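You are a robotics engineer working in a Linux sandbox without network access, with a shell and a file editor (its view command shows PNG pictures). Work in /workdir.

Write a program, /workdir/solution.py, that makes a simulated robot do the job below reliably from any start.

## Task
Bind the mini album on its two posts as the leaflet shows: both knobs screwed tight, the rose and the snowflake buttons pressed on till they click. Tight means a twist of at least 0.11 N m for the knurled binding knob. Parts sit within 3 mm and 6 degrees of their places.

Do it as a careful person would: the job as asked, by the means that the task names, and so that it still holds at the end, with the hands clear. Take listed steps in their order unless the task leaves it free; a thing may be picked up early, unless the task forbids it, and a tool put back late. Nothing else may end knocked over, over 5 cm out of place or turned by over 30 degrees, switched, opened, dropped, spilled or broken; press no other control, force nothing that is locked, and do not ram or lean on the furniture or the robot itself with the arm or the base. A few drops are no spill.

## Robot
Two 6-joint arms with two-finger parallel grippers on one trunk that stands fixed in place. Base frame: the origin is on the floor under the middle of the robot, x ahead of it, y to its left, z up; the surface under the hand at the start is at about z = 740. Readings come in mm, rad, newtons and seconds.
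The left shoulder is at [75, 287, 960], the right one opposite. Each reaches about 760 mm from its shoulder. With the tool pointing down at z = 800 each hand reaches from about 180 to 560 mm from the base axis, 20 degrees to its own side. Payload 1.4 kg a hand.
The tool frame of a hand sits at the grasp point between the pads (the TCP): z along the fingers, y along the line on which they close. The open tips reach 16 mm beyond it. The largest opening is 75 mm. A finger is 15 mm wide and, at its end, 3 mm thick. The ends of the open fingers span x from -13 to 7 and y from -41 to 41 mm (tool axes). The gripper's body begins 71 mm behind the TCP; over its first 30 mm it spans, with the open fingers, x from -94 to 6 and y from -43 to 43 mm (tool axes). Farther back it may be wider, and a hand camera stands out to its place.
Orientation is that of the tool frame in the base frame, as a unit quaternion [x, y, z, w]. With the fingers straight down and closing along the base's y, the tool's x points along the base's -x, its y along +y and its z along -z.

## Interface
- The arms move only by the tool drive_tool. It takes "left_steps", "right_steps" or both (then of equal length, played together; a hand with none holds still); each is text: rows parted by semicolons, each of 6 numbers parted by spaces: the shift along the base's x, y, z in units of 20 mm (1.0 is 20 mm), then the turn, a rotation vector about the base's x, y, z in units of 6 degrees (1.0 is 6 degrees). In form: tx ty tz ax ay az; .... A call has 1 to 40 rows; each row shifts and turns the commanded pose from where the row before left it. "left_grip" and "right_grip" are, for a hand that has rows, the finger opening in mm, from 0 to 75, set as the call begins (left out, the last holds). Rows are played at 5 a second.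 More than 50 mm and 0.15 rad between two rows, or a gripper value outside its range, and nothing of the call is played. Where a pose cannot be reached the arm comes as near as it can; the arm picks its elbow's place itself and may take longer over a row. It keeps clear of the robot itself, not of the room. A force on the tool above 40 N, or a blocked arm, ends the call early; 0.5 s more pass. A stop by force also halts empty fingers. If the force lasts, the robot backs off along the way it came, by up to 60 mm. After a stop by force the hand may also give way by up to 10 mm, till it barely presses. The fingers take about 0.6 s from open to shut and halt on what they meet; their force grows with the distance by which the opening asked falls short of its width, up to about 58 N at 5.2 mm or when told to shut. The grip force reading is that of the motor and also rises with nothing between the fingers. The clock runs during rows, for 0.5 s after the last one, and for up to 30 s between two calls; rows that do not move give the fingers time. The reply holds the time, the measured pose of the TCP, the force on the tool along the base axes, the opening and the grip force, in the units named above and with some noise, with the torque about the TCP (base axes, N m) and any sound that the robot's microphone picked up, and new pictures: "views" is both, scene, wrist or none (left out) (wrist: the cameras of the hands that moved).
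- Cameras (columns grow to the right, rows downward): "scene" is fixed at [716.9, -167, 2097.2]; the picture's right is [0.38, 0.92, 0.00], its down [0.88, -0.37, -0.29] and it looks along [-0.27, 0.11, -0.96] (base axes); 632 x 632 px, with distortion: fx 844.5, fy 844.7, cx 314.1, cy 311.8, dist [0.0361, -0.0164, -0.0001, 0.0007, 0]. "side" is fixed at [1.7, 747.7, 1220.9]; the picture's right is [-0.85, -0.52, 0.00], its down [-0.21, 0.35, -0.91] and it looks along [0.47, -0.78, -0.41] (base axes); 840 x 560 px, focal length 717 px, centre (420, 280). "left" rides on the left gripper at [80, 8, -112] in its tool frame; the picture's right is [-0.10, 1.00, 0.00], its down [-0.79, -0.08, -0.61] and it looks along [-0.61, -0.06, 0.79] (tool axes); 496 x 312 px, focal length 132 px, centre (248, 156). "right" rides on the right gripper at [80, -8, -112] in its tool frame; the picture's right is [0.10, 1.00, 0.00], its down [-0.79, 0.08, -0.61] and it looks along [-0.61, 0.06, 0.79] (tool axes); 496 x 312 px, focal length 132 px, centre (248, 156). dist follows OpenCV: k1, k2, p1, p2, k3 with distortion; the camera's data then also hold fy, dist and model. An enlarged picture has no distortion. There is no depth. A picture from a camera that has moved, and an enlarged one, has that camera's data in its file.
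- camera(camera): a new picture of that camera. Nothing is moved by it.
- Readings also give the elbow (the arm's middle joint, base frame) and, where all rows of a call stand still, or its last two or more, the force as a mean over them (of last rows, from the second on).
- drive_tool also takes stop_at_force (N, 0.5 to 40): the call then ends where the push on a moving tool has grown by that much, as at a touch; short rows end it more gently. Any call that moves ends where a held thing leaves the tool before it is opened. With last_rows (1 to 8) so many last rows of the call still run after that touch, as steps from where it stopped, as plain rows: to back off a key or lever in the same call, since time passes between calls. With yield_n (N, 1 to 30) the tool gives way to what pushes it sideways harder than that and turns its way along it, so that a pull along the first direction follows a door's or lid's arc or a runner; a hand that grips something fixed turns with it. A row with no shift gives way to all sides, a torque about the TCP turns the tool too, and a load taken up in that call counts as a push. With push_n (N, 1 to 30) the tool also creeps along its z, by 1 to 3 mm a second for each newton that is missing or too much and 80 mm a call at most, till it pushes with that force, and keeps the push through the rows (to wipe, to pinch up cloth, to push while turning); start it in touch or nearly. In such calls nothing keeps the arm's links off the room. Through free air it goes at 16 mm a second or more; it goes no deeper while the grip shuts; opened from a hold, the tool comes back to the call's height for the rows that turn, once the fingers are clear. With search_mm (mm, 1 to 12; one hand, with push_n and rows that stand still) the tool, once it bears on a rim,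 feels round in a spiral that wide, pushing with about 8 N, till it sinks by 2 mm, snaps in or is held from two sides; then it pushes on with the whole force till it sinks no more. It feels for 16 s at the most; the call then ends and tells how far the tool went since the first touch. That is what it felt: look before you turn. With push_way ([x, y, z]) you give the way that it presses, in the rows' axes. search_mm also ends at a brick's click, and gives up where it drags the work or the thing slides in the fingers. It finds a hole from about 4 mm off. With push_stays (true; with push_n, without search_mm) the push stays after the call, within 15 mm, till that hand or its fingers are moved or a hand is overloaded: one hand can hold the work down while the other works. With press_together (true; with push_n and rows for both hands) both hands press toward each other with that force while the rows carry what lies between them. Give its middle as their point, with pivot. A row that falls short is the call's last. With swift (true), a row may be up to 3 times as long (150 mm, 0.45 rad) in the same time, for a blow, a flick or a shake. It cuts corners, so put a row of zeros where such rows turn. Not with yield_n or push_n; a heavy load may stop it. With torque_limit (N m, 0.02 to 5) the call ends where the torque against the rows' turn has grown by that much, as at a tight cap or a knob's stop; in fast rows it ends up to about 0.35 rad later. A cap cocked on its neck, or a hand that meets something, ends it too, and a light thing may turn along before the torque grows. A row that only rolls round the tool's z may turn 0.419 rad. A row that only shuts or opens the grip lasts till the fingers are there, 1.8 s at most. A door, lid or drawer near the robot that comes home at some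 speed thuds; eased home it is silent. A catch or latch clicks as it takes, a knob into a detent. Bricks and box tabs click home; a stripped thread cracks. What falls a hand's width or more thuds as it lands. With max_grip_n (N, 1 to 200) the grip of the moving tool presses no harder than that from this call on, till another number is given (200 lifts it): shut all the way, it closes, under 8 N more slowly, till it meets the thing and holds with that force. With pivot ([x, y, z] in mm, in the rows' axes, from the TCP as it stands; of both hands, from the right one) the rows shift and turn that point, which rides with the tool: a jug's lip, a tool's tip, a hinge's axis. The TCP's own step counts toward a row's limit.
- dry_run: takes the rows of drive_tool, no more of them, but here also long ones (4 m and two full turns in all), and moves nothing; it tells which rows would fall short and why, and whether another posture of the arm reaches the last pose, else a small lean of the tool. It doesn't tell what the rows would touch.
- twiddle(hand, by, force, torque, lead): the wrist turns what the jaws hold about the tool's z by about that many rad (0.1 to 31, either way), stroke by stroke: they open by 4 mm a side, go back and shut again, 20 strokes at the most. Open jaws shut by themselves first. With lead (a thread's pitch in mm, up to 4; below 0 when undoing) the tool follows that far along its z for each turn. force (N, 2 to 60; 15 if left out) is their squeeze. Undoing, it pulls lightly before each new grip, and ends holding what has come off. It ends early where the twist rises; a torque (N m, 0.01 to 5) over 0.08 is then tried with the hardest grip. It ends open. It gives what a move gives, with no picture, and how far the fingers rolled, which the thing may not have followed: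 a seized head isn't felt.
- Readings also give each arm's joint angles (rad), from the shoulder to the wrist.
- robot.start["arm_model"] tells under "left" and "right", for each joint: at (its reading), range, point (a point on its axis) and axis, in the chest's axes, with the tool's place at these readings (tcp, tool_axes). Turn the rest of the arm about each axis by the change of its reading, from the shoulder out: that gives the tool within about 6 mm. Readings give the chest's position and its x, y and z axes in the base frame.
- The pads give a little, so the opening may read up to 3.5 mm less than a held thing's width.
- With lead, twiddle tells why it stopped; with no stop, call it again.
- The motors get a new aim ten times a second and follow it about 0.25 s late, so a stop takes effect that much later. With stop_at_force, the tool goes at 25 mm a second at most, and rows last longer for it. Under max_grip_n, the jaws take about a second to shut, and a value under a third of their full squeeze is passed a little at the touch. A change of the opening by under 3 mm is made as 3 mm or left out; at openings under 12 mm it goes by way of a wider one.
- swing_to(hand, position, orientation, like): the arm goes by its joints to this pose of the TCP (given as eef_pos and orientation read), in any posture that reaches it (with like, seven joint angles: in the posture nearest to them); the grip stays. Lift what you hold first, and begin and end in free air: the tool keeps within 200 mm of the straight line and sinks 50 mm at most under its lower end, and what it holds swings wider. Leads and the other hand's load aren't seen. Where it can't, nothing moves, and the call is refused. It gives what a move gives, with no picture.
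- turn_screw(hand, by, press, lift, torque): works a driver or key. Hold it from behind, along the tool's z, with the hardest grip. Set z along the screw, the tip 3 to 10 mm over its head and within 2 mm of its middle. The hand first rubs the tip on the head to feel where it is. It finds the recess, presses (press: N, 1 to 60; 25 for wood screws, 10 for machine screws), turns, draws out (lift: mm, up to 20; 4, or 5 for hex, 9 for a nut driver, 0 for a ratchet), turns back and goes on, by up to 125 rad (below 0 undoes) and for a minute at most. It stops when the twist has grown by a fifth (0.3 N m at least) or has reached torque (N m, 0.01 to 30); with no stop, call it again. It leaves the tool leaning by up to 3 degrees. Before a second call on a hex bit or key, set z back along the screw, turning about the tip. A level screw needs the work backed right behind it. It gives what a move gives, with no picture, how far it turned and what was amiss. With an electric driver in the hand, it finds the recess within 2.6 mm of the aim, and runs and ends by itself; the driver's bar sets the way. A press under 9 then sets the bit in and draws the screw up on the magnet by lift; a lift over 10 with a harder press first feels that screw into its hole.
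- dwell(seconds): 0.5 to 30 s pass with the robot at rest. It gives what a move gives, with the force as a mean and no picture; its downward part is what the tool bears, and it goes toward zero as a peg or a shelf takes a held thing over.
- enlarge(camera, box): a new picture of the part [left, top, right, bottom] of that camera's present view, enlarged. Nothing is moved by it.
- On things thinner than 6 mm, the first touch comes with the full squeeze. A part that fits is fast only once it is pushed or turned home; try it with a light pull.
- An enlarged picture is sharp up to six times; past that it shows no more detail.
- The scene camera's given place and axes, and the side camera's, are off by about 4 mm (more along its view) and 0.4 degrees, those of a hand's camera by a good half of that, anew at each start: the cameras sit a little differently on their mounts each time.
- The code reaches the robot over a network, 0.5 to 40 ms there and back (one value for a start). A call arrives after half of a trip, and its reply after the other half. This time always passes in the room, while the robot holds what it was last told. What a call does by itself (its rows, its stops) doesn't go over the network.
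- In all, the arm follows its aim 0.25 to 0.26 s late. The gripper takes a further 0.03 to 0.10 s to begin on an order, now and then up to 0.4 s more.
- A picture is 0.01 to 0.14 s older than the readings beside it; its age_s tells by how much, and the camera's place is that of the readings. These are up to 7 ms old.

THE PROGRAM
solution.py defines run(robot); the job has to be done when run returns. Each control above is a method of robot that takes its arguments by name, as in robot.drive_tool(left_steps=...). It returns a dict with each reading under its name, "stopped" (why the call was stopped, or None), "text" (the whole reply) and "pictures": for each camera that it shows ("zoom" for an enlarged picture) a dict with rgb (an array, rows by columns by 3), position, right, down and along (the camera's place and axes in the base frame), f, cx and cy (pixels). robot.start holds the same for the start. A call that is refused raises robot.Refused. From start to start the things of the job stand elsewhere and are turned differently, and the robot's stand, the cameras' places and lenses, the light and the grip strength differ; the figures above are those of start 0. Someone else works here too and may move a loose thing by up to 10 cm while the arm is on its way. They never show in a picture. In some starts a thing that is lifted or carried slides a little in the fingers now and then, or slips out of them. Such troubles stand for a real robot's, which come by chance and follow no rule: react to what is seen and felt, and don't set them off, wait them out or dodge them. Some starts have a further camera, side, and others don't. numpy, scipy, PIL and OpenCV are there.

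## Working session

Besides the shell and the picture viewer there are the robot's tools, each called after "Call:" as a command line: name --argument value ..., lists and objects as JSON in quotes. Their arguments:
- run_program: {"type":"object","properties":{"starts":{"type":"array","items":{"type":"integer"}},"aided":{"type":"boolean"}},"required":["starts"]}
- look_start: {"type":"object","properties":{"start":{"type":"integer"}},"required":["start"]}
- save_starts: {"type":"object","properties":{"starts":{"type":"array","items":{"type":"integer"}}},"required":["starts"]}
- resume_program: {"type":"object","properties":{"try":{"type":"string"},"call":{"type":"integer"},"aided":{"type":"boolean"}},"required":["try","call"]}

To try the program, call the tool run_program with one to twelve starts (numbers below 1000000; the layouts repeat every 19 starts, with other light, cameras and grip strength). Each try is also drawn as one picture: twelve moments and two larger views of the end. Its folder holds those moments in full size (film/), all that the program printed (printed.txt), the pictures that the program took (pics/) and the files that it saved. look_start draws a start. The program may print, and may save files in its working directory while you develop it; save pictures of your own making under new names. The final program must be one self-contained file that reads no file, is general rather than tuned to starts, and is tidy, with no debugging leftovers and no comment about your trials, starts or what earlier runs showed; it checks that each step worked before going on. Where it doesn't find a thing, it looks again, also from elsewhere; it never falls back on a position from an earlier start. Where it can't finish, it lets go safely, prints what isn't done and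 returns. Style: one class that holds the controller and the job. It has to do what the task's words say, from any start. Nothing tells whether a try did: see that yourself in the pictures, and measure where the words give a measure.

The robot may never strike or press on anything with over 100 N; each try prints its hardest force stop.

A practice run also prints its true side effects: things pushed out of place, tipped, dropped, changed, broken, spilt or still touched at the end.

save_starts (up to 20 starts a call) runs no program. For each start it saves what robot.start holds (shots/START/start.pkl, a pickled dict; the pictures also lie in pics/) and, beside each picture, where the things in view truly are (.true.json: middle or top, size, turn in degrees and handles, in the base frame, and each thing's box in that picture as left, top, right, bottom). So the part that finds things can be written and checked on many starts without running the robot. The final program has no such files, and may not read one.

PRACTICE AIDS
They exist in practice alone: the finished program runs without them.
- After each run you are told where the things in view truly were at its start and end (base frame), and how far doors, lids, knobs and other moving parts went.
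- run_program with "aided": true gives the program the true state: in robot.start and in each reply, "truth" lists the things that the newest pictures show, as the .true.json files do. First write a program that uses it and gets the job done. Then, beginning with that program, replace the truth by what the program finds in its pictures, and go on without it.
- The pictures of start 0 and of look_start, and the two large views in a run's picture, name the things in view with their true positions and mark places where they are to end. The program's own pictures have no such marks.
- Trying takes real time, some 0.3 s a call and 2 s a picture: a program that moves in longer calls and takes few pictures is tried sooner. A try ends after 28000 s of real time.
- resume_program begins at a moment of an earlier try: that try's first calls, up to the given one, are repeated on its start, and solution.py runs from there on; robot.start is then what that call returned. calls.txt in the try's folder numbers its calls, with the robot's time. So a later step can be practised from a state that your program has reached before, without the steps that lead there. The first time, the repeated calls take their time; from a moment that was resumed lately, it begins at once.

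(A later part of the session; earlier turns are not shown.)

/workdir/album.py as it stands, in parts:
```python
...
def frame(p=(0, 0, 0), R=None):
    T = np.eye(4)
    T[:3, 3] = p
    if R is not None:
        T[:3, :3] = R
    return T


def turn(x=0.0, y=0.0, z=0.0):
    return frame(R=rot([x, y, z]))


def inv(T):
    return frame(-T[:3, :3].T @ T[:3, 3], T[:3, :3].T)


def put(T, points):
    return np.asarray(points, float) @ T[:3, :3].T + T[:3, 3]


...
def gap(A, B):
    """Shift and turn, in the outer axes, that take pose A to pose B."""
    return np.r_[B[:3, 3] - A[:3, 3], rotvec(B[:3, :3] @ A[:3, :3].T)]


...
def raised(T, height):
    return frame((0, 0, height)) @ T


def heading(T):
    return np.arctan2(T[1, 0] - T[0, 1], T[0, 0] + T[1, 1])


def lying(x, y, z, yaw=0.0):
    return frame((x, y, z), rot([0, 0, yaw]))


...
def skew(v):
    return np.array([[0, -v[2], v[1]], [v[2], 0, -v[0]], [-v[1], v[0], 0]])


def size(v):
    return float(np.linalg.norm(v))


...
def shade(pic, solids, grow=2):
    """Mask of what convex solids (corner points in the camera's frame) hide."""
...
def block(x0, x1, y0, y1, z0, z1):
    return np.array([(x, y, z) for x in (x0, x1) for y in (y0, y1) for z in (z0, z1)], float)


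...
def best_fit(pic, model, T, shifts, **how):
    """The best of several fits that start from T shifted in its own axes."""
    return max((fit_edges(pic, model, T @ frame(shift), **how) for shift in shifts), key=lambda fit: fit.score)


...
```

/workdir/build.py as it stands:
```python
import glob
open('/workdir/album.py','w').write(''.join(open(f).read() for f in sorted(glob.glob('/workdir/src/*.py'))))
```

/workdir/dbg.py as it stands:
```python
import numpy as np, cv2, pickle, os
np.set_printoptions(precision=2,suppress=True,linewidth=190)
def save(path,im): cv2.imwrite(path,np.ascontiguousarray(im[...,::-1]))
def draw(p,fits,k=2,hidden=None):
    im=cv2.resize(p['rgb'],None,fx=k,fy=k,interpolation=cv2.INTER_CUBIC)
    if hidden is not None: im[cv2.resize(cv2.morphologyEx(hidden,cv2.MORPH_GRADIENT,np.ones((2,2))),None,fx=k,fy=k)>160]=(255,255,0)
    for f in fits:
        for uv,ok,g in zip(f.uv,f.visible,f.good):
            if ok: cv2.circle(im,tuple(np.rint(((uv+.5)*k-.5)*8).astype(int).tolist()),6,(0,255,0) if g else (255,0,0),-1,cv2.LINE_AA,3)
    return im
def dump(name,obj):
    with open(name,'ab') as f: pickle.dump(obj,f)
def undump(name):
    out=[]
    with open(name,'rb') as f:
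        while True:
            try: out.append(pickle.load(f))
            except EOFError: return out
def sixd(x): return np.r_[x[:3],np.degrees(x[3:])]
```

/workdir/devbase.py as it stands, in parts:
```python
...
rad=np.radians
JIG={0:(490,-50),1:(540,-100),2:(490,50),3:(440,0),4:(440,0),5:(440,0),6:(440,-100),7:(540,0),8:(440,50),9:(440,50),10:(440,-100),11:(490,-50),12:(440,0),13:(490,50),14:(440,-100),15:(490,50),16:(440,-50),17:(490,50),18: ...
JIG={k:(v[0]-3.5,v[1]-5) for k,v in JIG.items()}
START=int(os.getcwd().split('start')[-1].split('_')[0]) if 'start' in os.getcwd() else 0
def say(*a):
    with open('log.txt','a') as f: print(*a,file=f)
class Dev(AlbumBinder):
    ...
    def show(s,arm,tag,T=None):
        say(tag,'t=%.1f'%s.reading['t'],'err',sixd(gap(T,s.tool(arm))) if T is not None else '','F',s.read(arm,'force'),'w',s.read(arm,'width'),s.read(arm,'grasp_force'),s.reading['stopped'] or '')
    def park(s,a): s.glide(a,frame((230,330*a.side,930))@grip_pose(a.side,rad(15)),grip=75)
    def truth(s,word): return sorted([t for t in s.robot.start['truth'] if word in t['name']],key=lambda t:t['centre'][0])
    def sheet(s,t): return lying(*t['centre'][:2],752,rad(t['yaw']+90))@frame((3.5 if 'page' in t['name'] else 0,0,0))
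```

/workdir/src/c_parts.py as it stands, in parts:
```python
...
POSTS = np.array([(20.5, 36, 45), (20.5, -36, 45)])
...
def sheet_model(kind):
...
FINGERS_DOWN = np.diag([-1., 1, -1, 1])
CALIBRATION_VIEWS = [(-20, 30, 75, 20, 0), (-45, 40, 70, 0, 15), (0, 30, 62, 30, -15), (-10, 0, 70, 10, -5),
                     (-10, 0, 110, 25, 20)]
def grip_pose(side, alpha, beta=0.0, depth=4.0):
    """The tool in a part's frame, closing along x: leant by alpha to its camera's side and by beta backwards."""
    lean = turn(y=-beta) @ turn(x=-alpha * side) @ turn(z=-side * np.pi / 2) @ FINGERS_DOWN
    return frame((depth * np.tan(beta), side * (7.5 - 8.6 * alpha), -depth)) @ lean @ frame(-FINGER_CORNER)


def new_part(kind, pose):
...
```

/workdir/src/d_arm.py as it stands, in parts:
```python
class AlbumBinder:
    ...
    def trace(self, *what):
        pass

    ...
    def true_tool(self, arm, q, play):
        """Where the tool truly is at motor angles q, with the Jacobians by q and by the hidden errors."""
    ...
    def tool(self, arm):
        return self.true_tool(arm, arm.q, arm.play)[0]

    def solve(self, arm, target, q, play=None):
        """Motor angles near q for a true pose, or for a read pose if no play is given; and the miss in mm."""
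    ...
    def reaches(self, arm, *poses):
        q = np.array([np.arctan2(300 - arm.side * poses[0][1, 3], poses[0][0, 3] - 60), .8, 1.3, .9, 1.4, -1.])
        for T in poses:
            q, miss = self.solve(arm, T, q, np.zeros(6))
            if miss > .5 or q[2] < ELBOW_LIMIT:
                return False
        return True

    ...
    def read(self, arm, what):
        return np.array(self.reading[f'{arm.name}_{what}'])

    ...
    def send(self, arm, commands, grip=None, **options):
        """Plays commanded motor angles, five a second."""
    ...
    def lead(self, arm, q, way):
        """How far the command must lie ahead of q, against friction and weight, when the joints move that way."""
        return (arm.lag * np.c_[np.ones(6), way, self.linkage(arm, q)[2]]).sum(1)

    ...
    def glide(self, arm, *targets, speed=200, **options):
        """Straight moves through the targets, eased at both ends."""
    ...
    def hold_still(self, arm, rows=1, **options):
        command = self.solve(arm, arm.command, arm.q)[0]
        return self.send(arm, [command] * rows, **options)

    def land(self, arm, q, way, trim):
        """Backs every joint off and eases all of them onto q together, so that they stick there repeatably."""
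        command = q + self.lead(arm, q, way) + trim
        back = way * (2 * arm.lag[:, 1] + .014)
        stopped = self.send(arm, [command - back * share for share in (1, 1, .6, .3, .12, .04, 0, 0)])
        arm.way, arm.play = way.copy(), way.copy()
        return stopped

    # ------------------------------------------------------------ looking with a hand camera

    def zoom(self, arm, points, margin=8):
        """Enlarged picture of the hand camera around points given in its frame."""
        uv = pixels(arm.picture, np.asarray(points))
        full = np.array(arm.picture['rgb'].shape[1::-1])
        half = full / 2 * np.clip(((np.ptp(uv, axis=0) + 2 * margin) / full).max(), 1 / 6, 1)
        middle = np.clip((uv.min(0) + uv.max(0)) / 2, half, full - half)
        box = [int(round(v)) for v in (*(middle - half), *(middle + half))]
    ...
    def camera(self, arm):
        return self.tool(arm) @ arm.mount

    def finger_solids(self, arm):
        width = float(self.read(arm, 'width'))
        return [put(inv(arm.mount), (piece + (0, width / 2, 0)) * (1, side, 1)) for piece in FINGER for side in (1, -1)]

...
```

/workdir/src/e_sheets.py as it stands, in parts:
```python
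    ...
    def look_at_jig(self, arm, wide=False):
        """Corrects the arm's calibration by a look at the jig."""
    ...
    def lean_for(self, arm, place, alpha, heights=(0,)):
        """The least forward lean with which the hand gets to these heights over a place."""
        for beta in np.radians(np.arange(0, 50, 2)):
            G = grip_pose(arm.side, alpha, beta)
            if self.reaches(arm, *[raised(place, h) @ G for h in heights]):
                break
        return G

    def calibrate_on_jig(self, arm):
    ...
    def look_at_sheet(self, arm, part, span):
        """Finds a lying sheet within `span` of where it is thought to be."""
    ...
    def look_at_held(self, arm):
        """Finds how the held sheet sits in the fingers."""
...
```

View /workdir/runs/010_start13/film.png

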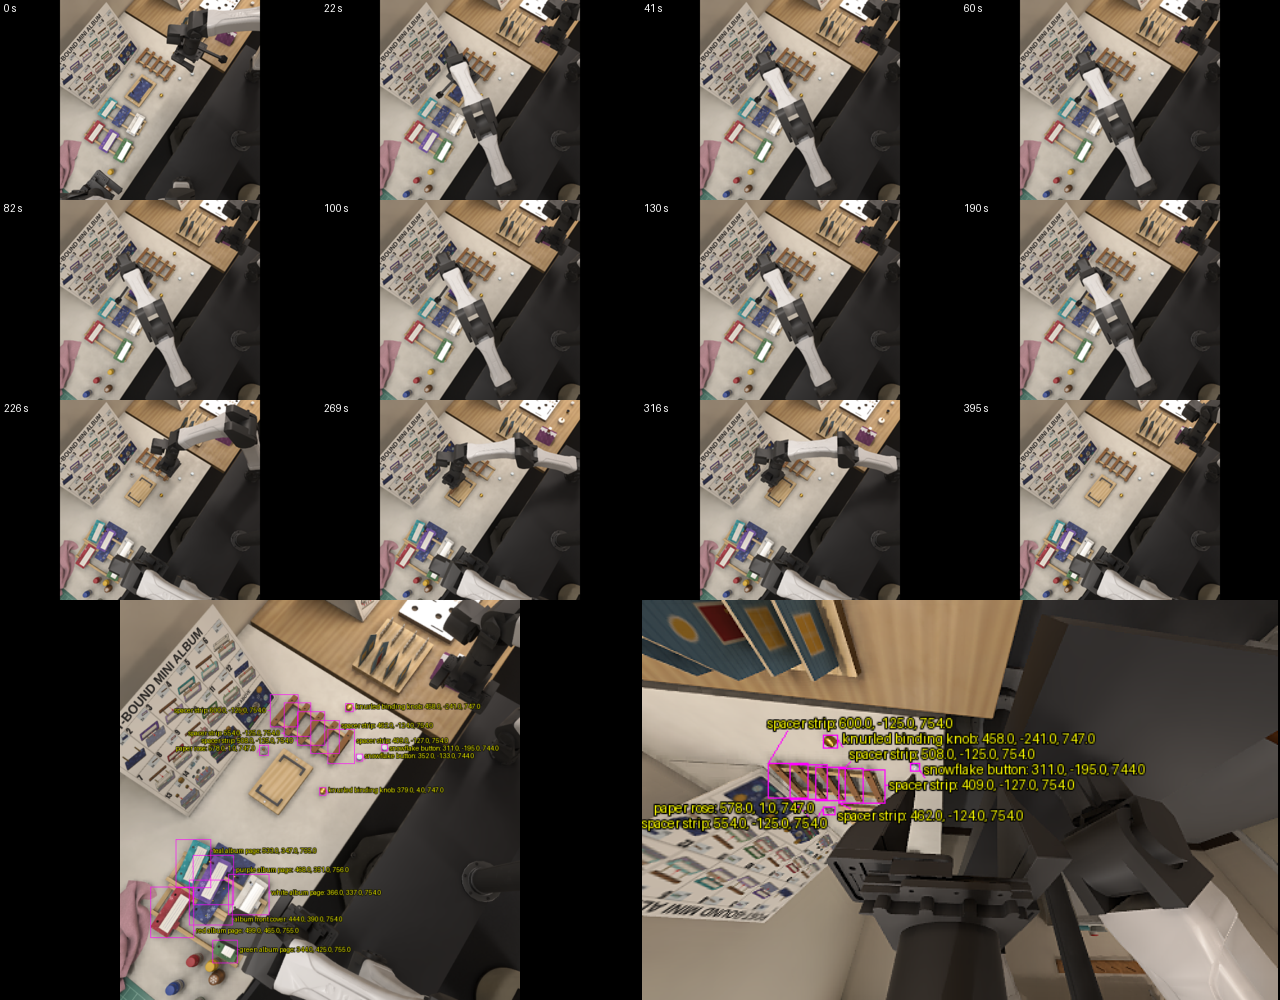

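```bash
cd /workdir && sed -n 7,52p runs/010_start0/log.txt | cut -c1-200; grep -n "stopped in row" runs/010_start3/log.txt | head -3 | cut -c1-420; grep -A3 "^cmd-read" runs/010_start3/log.txt | cut -c1-200 | head -20
```

```text
grip 30 3
[7] purple left 0.93 141 [ 2.39  3.21 -7.03  0.74  0.3   0.38]
[8] purple left 0.89 126 [ 2.53  1.09 -0.35  0.33 -0.43  0.04]
down t=36.4 err [-0.72 -0.23 -1.13  0.11  0.14 -0.23] F [ 0.3 -0.2  0.6] w 64.0 0.1 
shut t=38.1 err [-1.39 -0.3  -2.29  0.06  0.04 -0.22] F [-0.3 -0.1  2.3] w 49.0 28.1 
[9] held left 0.90 99 [-0.   -0.75 -0.8  -0.06  0.15 -0.67]
[10] jig left 0.87 79 [ 0.26 -0.44 -0.23  0.47  0.76 -0.42]
[11] held left 0.89 109 [-0.05  0.18  0.1   0.07 -0.02  0.01]
[12] jig left 0.88 80 [ 0.52 -0.73  0.24  0.08  0.39 -0.23]
dq/mm [ 0.    0.43  3.12 -3.55 -0.   -0.  ] q [ 0.61  1.17  0.69  1.    1.15 -1.02]
  land [-0.18 -0.4   2.53 -0.   -0.12 -0.16] [ 1.01 -1.87  5.73 -4.79  0.46 -2.2 ]
== A OUT [ 0.13 -0.8  -2.61 -0.21 -0.43 -0.23] F [1.6 0.4 2.6] 
[13] jig left 0.89 80 [-0.43 -0.7  -0.84 -0.19 -0.1   0.11]
[14] held left 0.91 104 [ 0.01  0.03  0.04 -0.01  0.01  0.02]
== B OUT [ 1.22 -1.27 -0.52 -0.54 -0.8   0.16] F [-0.1 -1.5  0.4] 
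[15] jig left 0.90 80 [ 0.42 -0.33 -0.18 -0.18 -0.09  0.07]
[16] held left 0.92 105 [ 0.    0.01 -0.    0.01 -0.03  0.02]
  before [-0.97 -0.11  1.12 -0.3  -0.04 -0.15]
== C OUT [ 3.03 -1.14 -1.   -0.29 -0.95  0.03] F [-1.5  0.8  2. ] 
[17] jig left 0.77 65 [ 1.47  0.78  0.22 -0.01  0.46 -0.15]
[18] held left 0.89 106 [-0.    0.02 -0.    0.17 -0.02  0.01]
  land [ 0.46 -0.64  5.41 -0.22 -0.29  0.12] [  0.54 -10.52  13.05  -9.99   0.68   2.76]
  land [-0.32  0.62 -0.03 -0.01  0.33  0.22] [-1.45  4.    3.64 -4.38 -2.44  3.66]
  land [ 0.05  0.45  4.94 -0.11 -0.34  0.05] [ -0.12 -17.79  28.91 -17.2    1.89   0.06]
== A OUT [ 0.05 -0.09 -1.9  -0.24 -0.45 -0.04] F [-3.6  1.3  2.4] 
[19] jig left 0.89 77 [-0.14 -0.29  0.    0.08  0.37 -0.15]
[20] held left 0.89 104 [-0.   -0.02  0.   -0.01  0.03  0.  ]
== B OUT [-0.38 -0.4  -2.77 -0.47 -0.42  0.06] F [ 1.8 -1.5  0. ] 
[21] jig left 0.89 76 [-0.45 -0.41 -0.48  0.14  0.38 -0.17]
[22] held left 0.94 103 [ 0.    0.    0.05 -0.62 -0.08 -0.  ]
  before [-1.37  0.87 -1.09  0.2   0.09 -0.07]
== C IN  [-0.79  0.01 -7.97 -0.06 -0.14  0.09] F [ 2.9 -2.4  1. ] 
[23] jig left 0.90 75 [-0.07 -0.49  0.   -0.17 -0.29  0.07]
[24] held left 0.89 104 [ 0.01  0.04 -0.03 -0.16 -0.05  0.  ]
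  land [-1.16  0.51 -0.14  0.28  0.35 -0.07] [ 0.56  9.12 -7.68  6.7   0.26 -0.95]
  land [-0.41  0.88  1.91  0.13  0.1  -0.  ] [-0.57 -1.68  6.89 -2.12  0.73 -0.99]
  land [-1.29  1.75  0.68  0.15  0.43 -0.02] [-1.95 -1.26 10.2  -0.62 -2.68 -1.69]
  land [-0.38  0.72  4.42 -0.08 -0.08 -0.06] [ -0.9  -12.97  20.7   -8.9   -1.05  -1.89]
  land [-0.13 -0.96  3.92 -0.09  0.   -0.15] [  0.95   4.14 -11.56   6.92  -1.86  -1.17]
== A OUT [ 0.09 -1.08 -2.05 -0.17 -0.07 -0.14] F [-5.6  5.4  2.7] 
[25] jig left 0.87 77 [ 1.33  0.17  0.22  0.15  0.32 -0.13]
[26] held left 0.94 104 [-0.02 -0.07 -0.   -0.05  0.02  0.01]
== B OUT [-1.26  0.46  0.13 -0.25 -0.37 -0.08] F [-6.4  3.7 -0.8] 
[27] jig left 0.87 81 [ 0.4  -0.8  -0.52  0.09  0.31 -0.07]
[28] held left 0.94 107 [ 0.   -0.02  0.02 -0.14 -0.03  0.01]
  before [ 3.15 -0.04 11.92 -0.67 -0.99  0.19]
74:== D IN  [ -0.62   1.36 -10.42  -2.01  -1.42  -0.84] F [-0.1 -0.2  0.8] stopped in row 3 (left hand): it sank and bears again, or is held from two sides; the commanded pose is now the measured one
91:== D IN  [ -1.02   1.16 -10.2   -1.87  -1.29  -0.07] F [-0.6 -0.9  1.7] stopped in row 3 (left hand): it sank and bears again, or is held from two sides; the commanded pose is now the measured one
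186:== D IN  [ 0.65 -0.75 -8.55  0.93  0.37  0.32] F [-0.3  0.2  1.4] stopped in row 3 (right hand): it sank and bears again, or is held from two sides; the commanded pose is now the measured one
cmd-read [0. 0. 0. 0. 0. 0.]
  still [ -0.63   1.29 -10.42  -2.01  -1.42  -0.85]
after t=156.1 err [-0.59  2.03 -2.14 -0.01  0.28  0.07] F [-1.8  2.6  0.3] w 49.0 34.1 
[35] jig left 0.93 60 [-0.02 -0.17 -0.26  0.44  0.02 -0.14]
--
cmd-read [0. 0. 0. 0. 0. 0.]
  still [ -1.04   1.09 -10.27  -1.87  -1.29  -0.08]
after t=176.1 err [-0.65  1.81 -2.66 -0.12  0.5   0.36] F [-2.4  2.   1.5] w 49.0 34.2 
[37] jig left 0.92 63 [-0.45 -0.53 -0.35 -0.01 -0.37  0.06]
--
cmd-read [-5.07 -0.72 -2.9  -1.52  2.97  0.14]
  still [ 1.56  1.61 -2.77  1.77 -2.08 -0.14]
after t=342.2 err [-2.32 -1.06 -9.88 -0.08  0.37 -0.42] F [-1.7 -1.8  1.1] w 14.8 28.5 
[71] jig right 0.94 105 [-0.94  0.12 -0.85  0.05  0.06  0.08]
--
cmd-read [0. 0. 0. 0. 0. 0.]
  still [ 0.64 -0.67 -8.54  0.93  0.37  0.32]
after t=357.6 err [-3.09 -0.31  1.54  0.27 -0.01  0.2 ] F [-0.7  0.  -2. ] w 14.8 28.4 
[73] jig right 0.96 115 [ 0.5   0.27  0.01  0.06  0.08 -0.01]
```

```bash
cd /workdir
python - <<'EOF'
p='/workdir/src/d_arm.py'; s=open(p).read()
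i=s.index("    def land(self"); j=s.index("    # ------------------------------------------------------------ looking with a hand camera")
s=s[:i]+'''    def swing_onto(self, arm, point, goal, joints):
        """Motor angles that take `point` (a pose in the tool's frame) to the goal when only these joints move.

        The shoulder alone answers for the height, two more joints for the place, a fourth for the heading.
        """
        q, play = arm.q.copy(), arm.play.copy()
        play[1], rows = 1, {1: [2], 3: [0, 1, 2], 4: [0, 1, 2, 5]}[len(joints)]
        for _ in range(3):
            T, J, _ = self.true_tool(arm, q, play)
            J[:3] -= skew(T[:3, :3] @ point[:3, 3]) @ J[3:]
            miss = gap(T @ point, goal)
            q[joints] += np.linalg.solve(J[rows][:, joints], miss[rows])
        return q, miss, J

    def aim(self, arm, point, goal, spread=0, height=5, tolerance=.55):
        """Sets the wrist so that lowering the shoulder alone takes `point` onto the goal.

        The joints stick and slip by a millimetre or so; those that are off are backed off and eased in again.
        """
        trim, count = np.zeros(6), np.zeros(6)
        for attempt in range(10):
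            miss = self.swing_onto(arm, point, goal, [1])[1]
            above = (self.tool(arm) @ point)[2, 3] - goal[2, 3]
            if max(size(miss[:2]), spread * abs(miss[5])) < tolerance + .05 * attempt and 1.5 < above < height + 5:
                break
            q, _, J = self.swing_onto(arm, point, goal, [1, 3, 4, 5] if spread else [1, 3, 4])
            q[1] += height / J[2, 1]
            effect = np.abs(q - arm.q) * (np.linalg.norm(J[:2] - np.outer(J[:2, 1], J[2]) / J[2, 1], axis=0)
                                          + spread * np.abs(J[5]))
            moving = effect > min(.6 * tolerance, .99 * effect.max())
            moving[1] = not 2.5 < above < height + 4
            way = np.where(J[2] > 0, -1, 1) * moving
            q = np.where(moving, q - (way - arm.play) * arm.hidden[18:24] * moving, arm.q)
            command, back = q + self.lead(arm, q, way) + trim * moving, way * (2 * arm.lag[:, 1] + .014)
            self.send(arm, [command - back * share for share in (1, 1, .6, .3, .12, .04, 0, 0)])
            arm.play[moving], arm.way = way[moving], way * 1.0
            count += moving
            trim += (q - arm.q) * moving / (count + .5)
            self.trace('aim', arm, dict(miss=miss, above=above, off=(arm.q - q) * 1e3, moving=moving))
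        return miss

    def dip(self, arm, point, goal, depth):
        """Lowers the shoulder alone, towards `depth` under the goal; gives the height reached over the goal."""
        start, end = arm.q, self.swing_onto(arm, point, raised(goal, -depth), [1])[0]
        arm.way = np.eye(6)[1]
        steps = [start + (end - start) * share for share in (0, .25, .5, .75, 1, 1)]
        self.send(arm, [q + self.lead(arm, q, arm.way) for q in steps])
        return (self.tool(arm) @ point)[2, 3] - goal[2, 3]

'''+s[j:]
open(p,'w').write(s)
p='/workdir/devbase.py'; s=open(p).read()
s=s.replace("        s.n+=1\n","        if isinstance(pic,dict) and 'rgb' not in pic: return say('  ',tag,*[f'{k}={sixd(v) if k==\"miss\" else np.round(v,2)*1}' for k,v in pic.items()])\n        s.n+=1\n")
open(p,'w').write(s)
EOF
cat >> src/e_sheets.py <<'EOF'

    def hover(self, arm, part, height, grip):
        """Travels, clear of the posts, to where the hand camera sees a part well."""
        view = raised(part.pose, height) @ self.lean_for(arm, part.pose, .3, [height])
        self.travel(arm, view, grip=grip)

    def travel(self, arm, target, **options):
        here = self.tool(arm)
        corners = [T if T[2, 3] > CLEAR else raised(T, CLEAR - T[2, 3]) for T in (here, target)]
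        return self.glide(arm, *corners, target, **options)

    def plan_sheet_grip(self, arm, part, seat):
        """The most upright grip that reaches both the sheet and the posts, and the sheet's tilt at the posts."""
        spacer = part.kind == 'spacer'
        shift = frame((-3.5 * (part.kind == 'white'), {'teal': 4, 'red': -4}.get(part.kind, 0), 0))
        for alpha, beta, tip in np.radians(SHEET_GRIPS):
            depth = 2 + 8 * np.tan(beta) if spacer else max(4, 1 + 25 * np.tan(beta))
            G = shift @ grip_pose(arm.side, alpha, beta, depth)
            over = raised(seat, POSTS[0, 2] + 12 - self.stack) @ turn(y=-tip) @ G
            if self.reaches(arm, part.pose @ G, raised(part.pose, 15) @ G, over):
                break
        self.trace('plan', arm, dict(alpha=np.degrees(alpha), beta=np.degrees(beta), tip=np.degrees(tip)))
        return G, tip

    def take_sheet(self, arm, part, G):
        width = {'spacer': 16, 'white': 57}.get(part.kind, 50)
        self.glide(arm, raised(part.pose, 15) @ G, grip=width + 15)
        self.look_at_sheet(arm, part, 6)
        self.glide(arm, part.pose @ G, speed=60)
        self.trace('down', arm, dict(miss=gap(part.pose @ G, self.tool(arm))))
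        self.hold_still(arm, 3, grip=0, max_grip_n=32)
        self.trace('shut', arm, dict(miss=gap(part.pose @ G, self.tool(arm)), w=self.read(arm, 'width')))
        held = inv(self.tool(arm)) @ part.pose
        arm.part, arm.held = part, frame((0, inv(G)[1, 3] - held[1, 3], 0)) @ held
        self.glide(arm, raised(self.tool(arm), 25), speed=100)
        return self.look_at_held(arm)

    def thread_sheet(self, arm, tip):
        """Puts the held sheet's holes over the posts and takes it down."""
        holes = frame((0 if arm.part.kind == 'spacer' else 17, 0, 0))
        tips = self.jig @ frame(POSTS.mean(0)) @ turn(y=-tip)

        def over(height):
            return raised(tips, height) @ inv(arm.held @ holes)

        self.travel(arm, over(12))
        for _ in range(12):
            self.look_at_jig(arm)
            self.look_at_held(arm)
            self.glide(arm, over(5), speed=60)
            self.look_at_jig(arm)
            miss = self.aim(arm, arm.held @ holes, tips, spread=36)
            z = self.dip(arm, arm.held @ holes, tips, 6)
            self.trace('dip', arm, dict(miss=miss, z=z))
            if z < -2:
                self.glide(arm, over(-13), speed=40, free=False)
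                z = (self.tool(arm) @ arm.held @ holes)[2, 3] - tips[2, 3]
                self.trace('deeper', arm, dict(miss=gap(over(-13), self.tool(arm)), z=z))
                if z < -6.5:
                    return True
            self.glide(arm, over(12), speed=60, free=False)
        return False
EOF
python - <<'EOF'
p='/workdir/src/c_parts.py'; s=open(p).read()
s=s.replace("""CALIBRATION_VIEWS =""","""CLEAR = 825.0
# Leans of the hand, sideways and backwards, and the sheet's tilt over the posts, in degrees and by preference.
SHEET_GRIPS = [(20, 0, 0), (25, 0, 0), (30, 0, 0), (30, 3, 0), (30, 3, 3), (30, 6, 0), (30, 6, 3), (30, 8, 0),
               (30, 8, 3), (30, 8, 6), (30, 10, 0), (30, 10, 7)]
CALIBRATION_VIEWS =""")
open(p,'w').write(s)
EOF
cat > solution.py <<'EOF'
import sys; sys.path.insert(0,'/workdir')
from devbase import *
class X(Dev):
    def job(s):
        s.jig=lying(*JIG[START%19],752); L,R=s.left,s.right
        for a in (L,R): s.park(a)
        for a in (R,L):
            s.calibrate_on_jig(a); s.park(a)
        spacers=[new_part('spacer',s.sheet(t)) for t in s.truth('spacer')]
        order=[]
        for k,sp in zip(('purple','teal','white','red','green'),spacers): order+=[new_part(k,s.sheet(s.truth(k)[0])),sp]
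        order.append(new_part('cover',s.sheet(s.truth('cover')[0])))
        for part in order:
            sp=part.kind=='spacer'; a=R if sp else L
            say('=====',part.kind,'t=%.0f'%s.reading['t'])
            seat=s.jig@frame((20.5 if sp else 3.5,0,s.stack))
            s.hover(a,part,55,40 if sp else 72); s.look_at_sheet(a,part,18)
            G,tip=s.plan_sheet_grip(a,part,seat)
            s.take_sheet(a,part,G)
            if not s.thread_sheet(a,tip): say('FAILED'); return
            holes=frame((0 if sp else 17,0,0))
            h=s.stack+(7.5 if sp else 5.5)
            T=s.jig@frame((20.5,0,h))@turn(y=-tip)@inv(a.held@holes)
            if h<32: s.glide(a,T,speed=40,free=False); s.show(a,'lowered',T)
            else: T=s.tool(a); s.show(a,'stay',T)
            s.look_at_held(a); s.look_at_jig(a)
            s.hold_still(a,2,grip=float(s.read(a,'width'))+11); a.held=None; s.show(a,'open',T)
            s.glide(a,raised(s.tool(a),30),raised(s.jig,62)@s.lean_for(a,s.jig,.35,[62]),speed=100)
            s.stack+=4 if sp else 2.5
            s.look_at_jig(a)
            T0=inv(s.camera(a))@seat; pic=s.zoom(a,put(T0,block(-35,35,-60,60,0,42)),3); hid=shade(pic,s.finger_solids(a))
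            f=best_fit(pic,sheet_model(part.kind),T0,[(0,y,0) for y in(-2.5,0,2.5)],hidden=hid); s.trace('seated',a,pic,f,T0,hid)
            s.glide(a,raised(s.tool(a),20),frame((330,250*a.side,900))@grip_pose(a.side,rad(15)))
def run(robot): X(robot).job()
EOF
python build.py && python -c "import album"
```

```text
(no output)
```

Call:
run_program --starts '[3,0,8,6,2]' --aided true

```text
start 3: the program crashed; ended at 69 s after 40 calls; force stops 0; side effects: alb page0 is still touched; picture: runs/011_start3/film.png
truly, at the start (base frame, mm): purple album page middle [402.0, 284.0, 755.0], turned -85.0 degrees; spacer strip middle [309.0, -213.0, 754.0], turned -79.0 degrees; teal album page middle [505.0, 152.0, 755.0], turned -93.0 degrees; spacer strip middle [354.0, -204.0, 754.0], turned -82.0 degrees; white album page middle [333.0, 150.0, 755.0], turned -89.0 degrees; spacer strip middle [400.0, -196.0, 754.0], turned -80.0 degrees; red album page middle [488.0, 288.0, 755.0], turned -88.0 degrees; spacer strip middle [445.0, -188.0, 754.0], turned -78.0 degrees; green album page middle [316.0, 280.0, 755.0], turned -84.0 degrees; spacer strip middle [490.0, -179.0, 754.0], turned -81.0 degrees; album front cover middle [422.0, 151.0, 756.0], turned -92.0 degrees; knurled binding knob middle [549.0, -297.0, 747.0], turned 147.0 degrees; knurled binding knob middle [263.0, -90.0, 747.0], turned 63.0 degrees; paper rose middle [317.0, 59.0, 747.0], turned 142.0 degrees; snowflake button middle [550.0, -91.0, 744.0], turned -45.0 degrees; snowflake button middle [310.0, -81.0, 744.0], turned 43.0 degrees
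truly, at the end (base frame, mm): purple album page middle [436.0, -6.0, 805.0], turned -90.0 degrees; spacer strip middle [309.0, -213.0, 754.0], turned -79.0 degrees; teal album page middle [505.0, 152.0, 755.0], turned -93.0 degrees; spacer strip middle [354.0, -204.0, 754.0], turned -82.0 degrees; white album page middle [333.0, 150.0, 755.0], turned -89.0 degrees; spacer strip middle [400.0, -196.0, 754.0], turned -80.0 degrees; red album page middle [488.0, 288.0, 755.0], turned -88.0 degrees; spacer strip middle [445.0, -188.0, 754.0], turned -78.0 degrees; green album page middle [316.0, 280.0, 755.0], turned -84.0 degrees; spacer strip middle [490.0, -179.0, 754.0], turned -81.0 degrees; album front cover middle [422.0, 151.0, 756.0], turned -92.0 degrees; knurled binding knob middle [549.0, -297.0, 747.0], turned 147.0 degrees; knurled binding knob middle [263.0, -90.0, 747.0], turned 63.0 degrees; paper rose middle [317.0, 59.0, 747.0], turned 142.0 degrees; snowflake button middle [550.0, -91.0, 744.0], turned -45.0 degrees; snowflake button middle [310.0, -81.0, 744.0], turned 43.0 degrees
Traceback (most recent call last):
numpy._core._exceptions._UFuncOutputCastingError: Cannot cast ufunc 'multiply' output from dtype('float64') to dtype('bool') with casting rule 'same_kind'

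During handling of the above exception, another exception occurred:

Traceback (most recent call last):
  File "solution.py", line 34, in run
    def run(robot): X(robot).job()
                    ~~~~~~~~~~~~^^
  File "solution.py", line 20, in job
    if not s.thread_sheet(a,tip): say('FAILED'); return
           ~~~~~~~~~~~~~~^^^^^^^
  File "/workdir/album.py", line 742, in thread_sheet
    miss = self.aim(arm, arm.held @ holes, tips, spread=36)
  File "/workdir/album.py", line 548, in aim
    self.trace('aim', arm, dict(miss=miss, above=above, off=(arm.q - q) * 1e3, moving=moving))
    ~~~~~~~~~~^^^^^^^^^^^^^^^^^^^^^^^^^^^^^^^^^^^^^^^^^^^^^^^^^^^^^^^^^^^^^^^^^^^^^^^^^^^^^^^^
  File "/workdir/devbase.py", line 13, in trace
    if isinstance(pic,dict) and 'rgb' not in pic: return say('  ',tag,*[f'{k}={sixd(v) if k=="miss" else np.round(v,2)*1}' for k,v in pic.items()])
                                                                                                         ~~~~~~~~^^^^^
numpy._core._exceptions._UFuncOutputCastingError: Cannot cast ufunc 'multiply' output from dtype('float64') to dtype('bool') with casting rule 'same_kind'

start 0: the program crashed; ended at 73 s after 40 calls; force stops 0; side effects: alb page0 is still touched; picture: runs/011_start0/film.png
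truly, at the start (base frame, mm): purple album page middle [407.0, 263.0, 755.0], turned -84.0 degrees; spacer strip middle [403.0, -206.0, 754.0], turned -110.0 degrees; teal album page middle [500.0, 128.0, 755.0], turned -89.0 degrees; spacer strip middle [446.0, -223.0, 754.0], turned -113.0 degrees; white album page middle [328.0, 116.0, 755.0], turned -85.0 degrees; spacer strip middle [489.0, -240.0, 754.0], turned -111.0 degrees; red album page middle [493.0, 270.0, 755.0], turned -87.0 degrees; spacer strip middle [532.0, -256.0, 754.0], turned -109.0 degrees; green album page middle [322.0, 256.0, 755.0], turned -83.0 degrees; spacer strip middle [574.0, -273.0, 754.0], turned -112.0 degrees; album front cover middle [417.0, 122.0, 756.0], turned -88.0 degrees; knurled binding knob middle [327.0, -149.0, 747.0], turned -83.0 degrees; knurled binding knob middle [343.0, -311.0, 747.0], turned -51.0 degrees; paper rose middle [405.0, -123.0, 747.0], turned -93.0 degrees; snowflake button middle [616.0, -42.0, 744.0], turned -57.0 degrees; snowflake button middle [399.0, -69.0, 744.0], turned -17.0 degrees
truly, at the end (base frame, mm): purple album page middle [485.0, -55.0, 804.0], turned -90.0 degrees; spacer strip middle [403.0, -206.0, 754.0], turned -110.0 degrees; teal album page middle [500.0, 128.0, 755.0], turned -89.0 degrees; spacer strip middle [446.0, -223.0, 754.0], turned -113.0 degrees; white album page middle [328.0, 116.0, 755.0], turned -85.0 degrees; spacer strip middle [489.0, -240.0, 754.0], turned -111.0 degrees; red album page middle [493.0, 270.0, 755.0], turned -87.0 degrees; spacer strip middle [532.0, -256.0, 754.0], turned -109.0 degrees; green album page middle [322.0, 256.0, 755.0], turned -83.0 degrees; spacer strip middle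 [574.0, -273.0, 754.0], turned -112.0 degrees; album front cover middle [417.0, 122.0, 756.0], turned -88.0 degrees; knurled binding knob middle [327.0, -149.0, 747.0], turned -83.0 degrees; knurled binding knob middle [343.0, -311.0, 747.0], turned -51.0 degrees; paper rose middle [405.0, -123.0, 747.0], turned -93.0 degrees; snowflake button middle [616.0, -42.0, 744.0], turned -57.0 degrees; snowflake button middle [399.0, -69.0, 744.0], turned -17.0 degrees
Traceback (most recent call last):
numpy._core._exceptions._UFuncOutputCastingError: Cannot cast ufunc 'multiply' output from dtype('float64') to dtype('bool') with casting rule 'same_kind'

During handling of the above exception, another exception occurred:

Traceback (most recent call last):
  File "solution.py", line 34, in run
    def run(robot): X(robot).job()
                    ~~~~~~~~~~~~^^
  File "solution.py", line 20, in job
    if not s.thread_sheet(a,tip): say('FAILED'); return
           ~~~~~~~~~~~~~~^^^^^^^
  File "/workdir/album.py", line 742, in thread_sheet
    miss = self.aim(arm, arm.held @ holes, tips, spread=36)
  File "/workdir/album.py", line 548, in aim
    self.trace('aim', arm, dict(miss=miss, above=above, off=(arm.q - q) * 1e3, moving=moving))
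    ~~~~~~~~~~^^^^^^^^^^^^^^^^^^^^^^^^^^^^^^^^^^^^^^^^^^^^^^^^^^^^^^^^^^^^^^^^^^^^^^^^^^^^^^^^
  File "/workdir/devbase.py", line 13, in trace
    if isinstance(pic,dict) and 'rgb' not in pic: return say('  ',tag,*[f'{k}={sixd(v) if k=="miss" else np.round(v,2)*1}' for k,v in pic.items()])
                                                                                                         ~~~~~~~~^^^^^
numpy._core._exceptions._UFuncOutputCastingError: Cannot cast ufunc 'multiply' output from dtype('float64') to dtype('bool') with casting rule 'same_kind'

start 8: the program crashed; ended at 71 s after 40 calls; force stops 0; side effects: alb page0 is still touched; picture: runs/011_start8/film.png
truly, at the start (base frame, mm): purple album page middle [427.0, 346.0, 755.0], turned -91.0 degrees; spacer strip middle [289.0, -100.0, 754.0], turned -95.0 degrees; teal album page middle [483.0, 199.0, 755.0], turned -93.0 degrees; spacer strip middle [335.0, -105.0, 754.0], turned -98.0 degrees; white album page middle [311.0, 200.0, 755.0], turned -89.0 degrees; spacer strip middle [381.0, -110.0, 754.0], turned -96.0 degrees; red album page middle [513.0, 342.0, 755.0], turned -94.0 degrees; spacer strip middle [427.0, -114.0, 754.0], turned -94.0 degrees; green album page middle [341.0, 350.0, 755.0], turned -90.0 degrees; spacer strip middle [472.0, -119.0, 754.0], turned -97.0 degrees; album front cover middle [400.0, 199.0, 756.0], turned -92.0 degrees; knurled binding knob middle [566.0, -229.0, 747.0], turned -152.0 degrees; knurled binding knob middle [674.0, -172.0, 747.0], turned -158.0 degrees; paper rose middle [326.0, 4.0, 747.0], turned -54.0 degrees; snowflake button middle [328.0, -233.0, 744.0], turned -159.0 degrees; snowflake button middle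 [244.0, -224.0, 744.0], turned 105.0 degrees
truly, at the end (base frame, mm): purple album page middle [437.0, 44.0, 806.0], turned -90.0 degrees; spacer strip middle [289.0, -100.0, 754.0], turned -95.0 degrees; teal album page middle [483.0, 199.0, 755.0], turned -93.0 degrees; spacer strip middle [335.0, -105.0, 754.0], turned -98.0 degrees; white album page middle [311.0, 200.0, 755.0], turned -89.0 degrees; spacer strip middle [381.0, -110.0, 754.0], turned -96.0 degrees; red album page middle [513.0, 342.0, 755.0], turned -94.0 degrees; spacer strip middle [427.0, -114.0, 754.0], turned -94.0 degrees; green album page middle [341.0, 350.0, 755.0], turned -90.0 degrees; spacer strip middle [472.0, -119.0, 754.0], turned -97.0 degrees; album front cover middle [400.0, 199.0, 756.0], turned -92.0 degrees; knurled binding knob middle [566.0, -229.0, 747.0], turned -152.0 degrees; knurled binding knob middle [674.0, -172.0, 747.0], turned -158.0 degrees; paper rose middle [326.0, 4.0, 747.0], turned -54.0 degrees; snowflake button middle [328.0, -233.0, 744.0], turned -159.0 degrees; snowflake button middle [244.0, -224.0, 744.0], turned 105.0 degrees
Traceback (most recent call last):
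numpy._core._exceptions._UFuncOutputCastingError: Cannot cast ufunc 'multiply' output from dtype('float64') to dtype('bool') with casting rule 'same_kind'

During handling of the above exception, another exception occurred:

Traceback (most recent call last):
  File "solution.py", line 34, in run
    def run(robot): X(robot).job()
                    ~~~~~~~~~~~~^^
  File "solution.py", line 20, in job
    if not s.thread_sheet(a,tip): say('FAILED'); return
           ~~~~~~~~~~~~~~^^^^^^^
  File "/workdir/album.py", line 742, in thread_sheet
    miss = self.aim(arm, arm.held @ holes, tips, spread=36)
  File "/workdir/album.py", line 548, in aim
    self.trace('aim', arm, dict(miss=miss, above=above, off=(arm.q - q) * 1e3, moving=moving))
    ~~~~~~~~~~^^^^^^^^^^^^^^^^^^^^^^^^^^^^^^^^^^^^^^^^^^^^^^^^^^^^^^^^^^^^^^^^^^^^^^^^^^^^^^^^
  File "/workdir/devbase.py", line 13, in trace
    if isinstance(pic,dict) and 'rgb' not in pic: return say('  ',tag,*[f'{k}={sixd(v) if k=="miss" else np.round(v,2)*1}' for k,v in pic.items()])
                                                                                                         ~~~~~~~~^^^^^
numpy._core._exceptions._UFuncOutputCastingError: Cannot cast ufunc 'multiply' output from dtype('float64') to dtype('bool') with casting rule 'same_kind'

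start 6: the program crashed; ended at 69 s after 40 calls; force stops 0; side effects: alb page0 is still touched; picture: runs/011_start6/film.png
truly, at the start (base frame, mm): purple album page middle [394.0, 191.0, 755.0], turned -90.0 degrees; spacer strip middle [365.0, -275.0, 754.0], turned -89.0 degrees; teal album page middle [485.0, 47.0, 755.0], turned -98.0 degrees; spacer strip middle [411.0, -275.0, 754.0], turned -92.0 degrees; white album page middle [314.0, 62.0, 755.0], turned -94.0 degrees; spacer strip middle [457.0, -275.0, 754.0], turned -90.0 degrees; red album page middle [480.0, 189.0, 755.0], turned -93.0 degrees; spacer strip middle [503.0, -275.0, 754.0], turned -88.0 degrees; green album page middle [308.0, 194.0, 755.0], turned -89.0 degrees; spacer strip middle [549.0, -275.0, 754.0], turned -91.0 degrees; album front cover middle [403.0, 54.0, 756.0], turned -97.0 degrees; knurled binding knob middle [572.0, -362.0, 747.0], turned 71.0 degrees; knurled binding knob middle [517.0, -174.0, 747.0], turned 95.0 degrees; paper rose middle [267.0, -302.0, 747.0], turned 18.0 degrees; snowflake button middle [244.0, -221.0, 744.0], turned -42.0 degrees; snowflake button middle [513.0, -376.0, 744.0], turned -93.0 degrees
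truly, at the end (base frame, mm): purple album page middle [438.0, -108.0, 807.0], turned -90.0 degrees; spacer strip middle [365.0, -275.0, 754.0], turned -89.0 degrees; teal album page middle [485.0, 47.0, 755.0], turned -98.0 degrees; spacer strip middle [411.0, -275.0, 754.0], turned -92.0 degrees; white album page middle [314.0, 62.0, 755.0], turned -94.0 degrees; spacer strip middle [457.0, -275.0, 754.0], turned -90.0 degrees; red album page middle [480.0, 189.0, 755.0], turned -93.0 degrees; spacer strip middle [503.0, -275.0, 754.0], turned -88.0 degrees; green album page middle [308.0, 194.0, 755.0], turned -89.0 degrees; spacer strip middle [549.0, -275.0, 754.0], turned -91.0 degrees; album front cover middle [403.0, 54.0, 756.0], turned -97.0 degrees; knurled binding knob middle [572.0, -362.0, 747.0], turned 71.0 degrees; knurled binding knob middle [517.0, -174.0, 747.0], turned 95.0 degrees; paper rose middle [267.0, -302.0, 747.0], turned 18.0 degrees; snowflake button middle [244.0, -221.0, 744.0], turned -42.0 degrees; snowflake button middle [513.0, -376.0, 744.0], turned -93.0 degrees
Traceback (most recent call last):
numpy._core._exceptions._UFuncOutputCastingError: Cannot cast ufunc 'multiply' output from dtype('float64') to dtype('bool') with casting rule 'same_kind'

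During handling of the above exception, another exception occurred:

Traceback (most recent call last):
  File "solution.py", line 34, in run
    def run(robot): X(robot).job()
                    ~~~~~~~~~~~~^^
  File "solution.py", line 20, in job
    if not s.thread_sheet(a,tip): say('FAILED'); return
           ~~~~~~~~~~~~~~^^^^^^^
  File "/workdir/album.py", line 742, in thread_sheet
    miss = self.aim(arm, arm.held @ holes, tips, spread=36)
  File "/workdir/album.py", line 548, in aim
    self.trace('aim', arm, dict(miss=miss, above=above, off=(arm.q - q) * 1e3, moving=moving))
    ~~~~~~~~~~^^^^^^^^^^^^^^^^^^^^^^^^^^^^^^^^^^^^^^^^^^^^^^^^^^^^^^^^^^^^^^^^^^^^^^^^^^^^^^^^
  File "/workdir/devbase.py", line 13, in trace
    if isinstance(pic,dict) and 'rgb' not in pic: return say('  ',tag,*[f'{k}={sixd(v) if k=="miss" else np.round(v,2)*1}' for k,v in pic.items()])
                                                                                                         ~~~~~~~~^^^^^
numpy._core._exceptions._UFuncOutputCastingError: Cannot cast ufunc 'multiply' output from dtype('float64') to dtype('bool') with casting rule 'same_kind'

start 2: the program crashed; ended at 72 s after 40 calls; force stops 0; side effects: alb page0 is still touched; picture: runs/011_start2/film.png
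truly, at the start (base frame, mm): purple album page middle [491.0, 361.0, 755.0], turned -87.0 degrees; spacer strip middle [375.0, -120.0, 754.0], turned -85.0 degrees; teal album page middle [480.0, 225.0, 755.0], turned -86.0 degrees; spacer strip middle [421.0, -117.0, 754.0], turned -88.0 degrees; white album page middle [310.0, 203.0, 755.0], turned -82.0 degrees; spacer strip middle [467.0, -114.0, 754.0], turned -86.0 degrees; red album page middle [577.0, 363.0, 755.0], turned -90.0 degrees; spacer strip middle [513.0, -111.0, 754.0], turned -84.0 degrees; green album page middle [405.0, 359.0, 755.0], turned -86.0 degrees; spacer strip middle [559.0, -108.0, 754.0], turned -87.0 degrees; album front cover middle [398.0, 214.0, 756.0], turned -85.0 degrees; knurled binding knob middle [337.0, 78.0, 747.0], turned 76.0 degrees; knurled binding knob middle [371.0, -261.0, 747.0], turned 156.0 degrees; paper rose middle [316.0, -210.0, 747.0], turned 98.0 degrees; snowflake button middle [452.0, -245.0, 744.0], turned 10.0 degrees; snowflake button middle [631.0, -195.0, 744.0], turned -98.0 degrees
truly, at the end (base frame, mm): purple album page middle [488.0, 44.0, 806.0], turned -90.0 degrees; spacer strip middle [375.0, -120.0, 754.0], turned -85.0 degrees; teal album page middle [480.0, 225.0, 755.0], turned -86.0 degrees; spacer strip middle [421.0, -117.0, 754.0], turned -88.0 degrees; white album page middle [310.0, 203.0, 755.0], turned -82.0 degrees; spacer strip middle [467.0, -114.0, 754.0], turned -86.0 degrees; red album page middle [577.0, 363.0, 755.0], turned -90.0 degrees; spacer strip middle [513.0, -111.0, 754.0], turned -84.0 degrees; green album page middle [405.0, 359.0, 755.0], turned -86.0 degrees; spacer strip middle [559.0, -108.0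, 754.0], turned -87.0 degrees; album front cover middle [398.0, 214.0, 756.0], turned -85.0 degrees; knurled binding knob middle [337.0, 78.0, 747.0], turned 76.0 degrees; knurled binding knob middle [371.0, -261.0, 747.0], turned 156.0 degrees; paper rose middle [316.0, -210.0, 747.0], turned 98.0 degrees; snowflake button middle [452.0, -245.0, 744.0], turned 10.0 degrees; snowflake button middle [631.0, -195.0, 744.0], turned -98.0 degrees
Traceback (most recent call last):
numpy._core._exceptions._UFuncOutputCastingError: Cannot cast ufunc 'multiply' output from dtype('float64') to dtype('bool') with casting rule 'same_kind'

During handling of the above exception, another exception occurred:

Traceback (most recent call last):
  File "solution.py", line 34, in run
    def run(robot): X(robot).job()
                    ~~~~~~~~~~~~^^
  File "solution.py", line 20, in job
    if not s.thread_sheet(a,tip): say('FAILED'); return
           ~~~~~~~~~~~~~~^^^^^^^
  File "/workdir/album.py", line 742, in thread_sheet
    miss = self.aim(arm, arm.held @ holes, tips, spread=36)
  File "/workdir/album.py", line 548, in aim
    self.trace('aim', arm, dict(miss=miss, above=above, off=(arm.q - q) * 1e3, moving=moving))
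    ~~~~~~~~~~^^^^^^^^^^^^^^^^^^^^^^^^^^^^^^^^^^^^^^^^^^^^^^^^^^^^^^^^^^^^^^^^^^^^^^^^^^^^^^^^
  File "/workdir/devbase.py", line 13, in trace
    if isinstance(pic,dict) and 'rgb' not in pic: return say('  ',tag,*[f'{k}={sixd(v) if k=="miss" else np.round(v,2)*1}' for k,v in pic.items()])
                                                                                                         ~~~~~~~~^^^^^
numpy._core._exceptions._UFuncOutputCastingError: Cannot cast ufunc 'multiply' output from dtype('float64') to dtype('bool') with casting rule 'same_kind'
```

```bash
cd /workdir && python - <<'EOF'
p='/workdir/devbase.py'; s=open(p).read()
s=s.replace("np.round(v,2)*1}","np.round(np.array(v)*1,2)}")
s+='''def guarded(f):
    import traceback
    try: f()
    except Exception: say(traceback.format_exc())
'''
open(p,'w').write(s)
p='/workdir/solution.py'; s=open(p).read()
s=s.replace("def run(robot): X(robot).job()","def run(robot): guarded(X(robot).job)")
open(p,'w').write(s)
EOF
cd /tmp && python -c "
import sys; sys.path.insert(0,'/workdir')
from devbase import *
Dev.trace(None,'aim',None,dict(miss=np.zeros(6),above=1.234,moving=np.zeros(6,bool)))"; cat /tmp/log.txt; rm /tmp/log.txt
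```

```text
   aim miss=[0. 0. 0. 0. 0. 0.] above=1.23 moving=[0 0 0 0 0 0]
```

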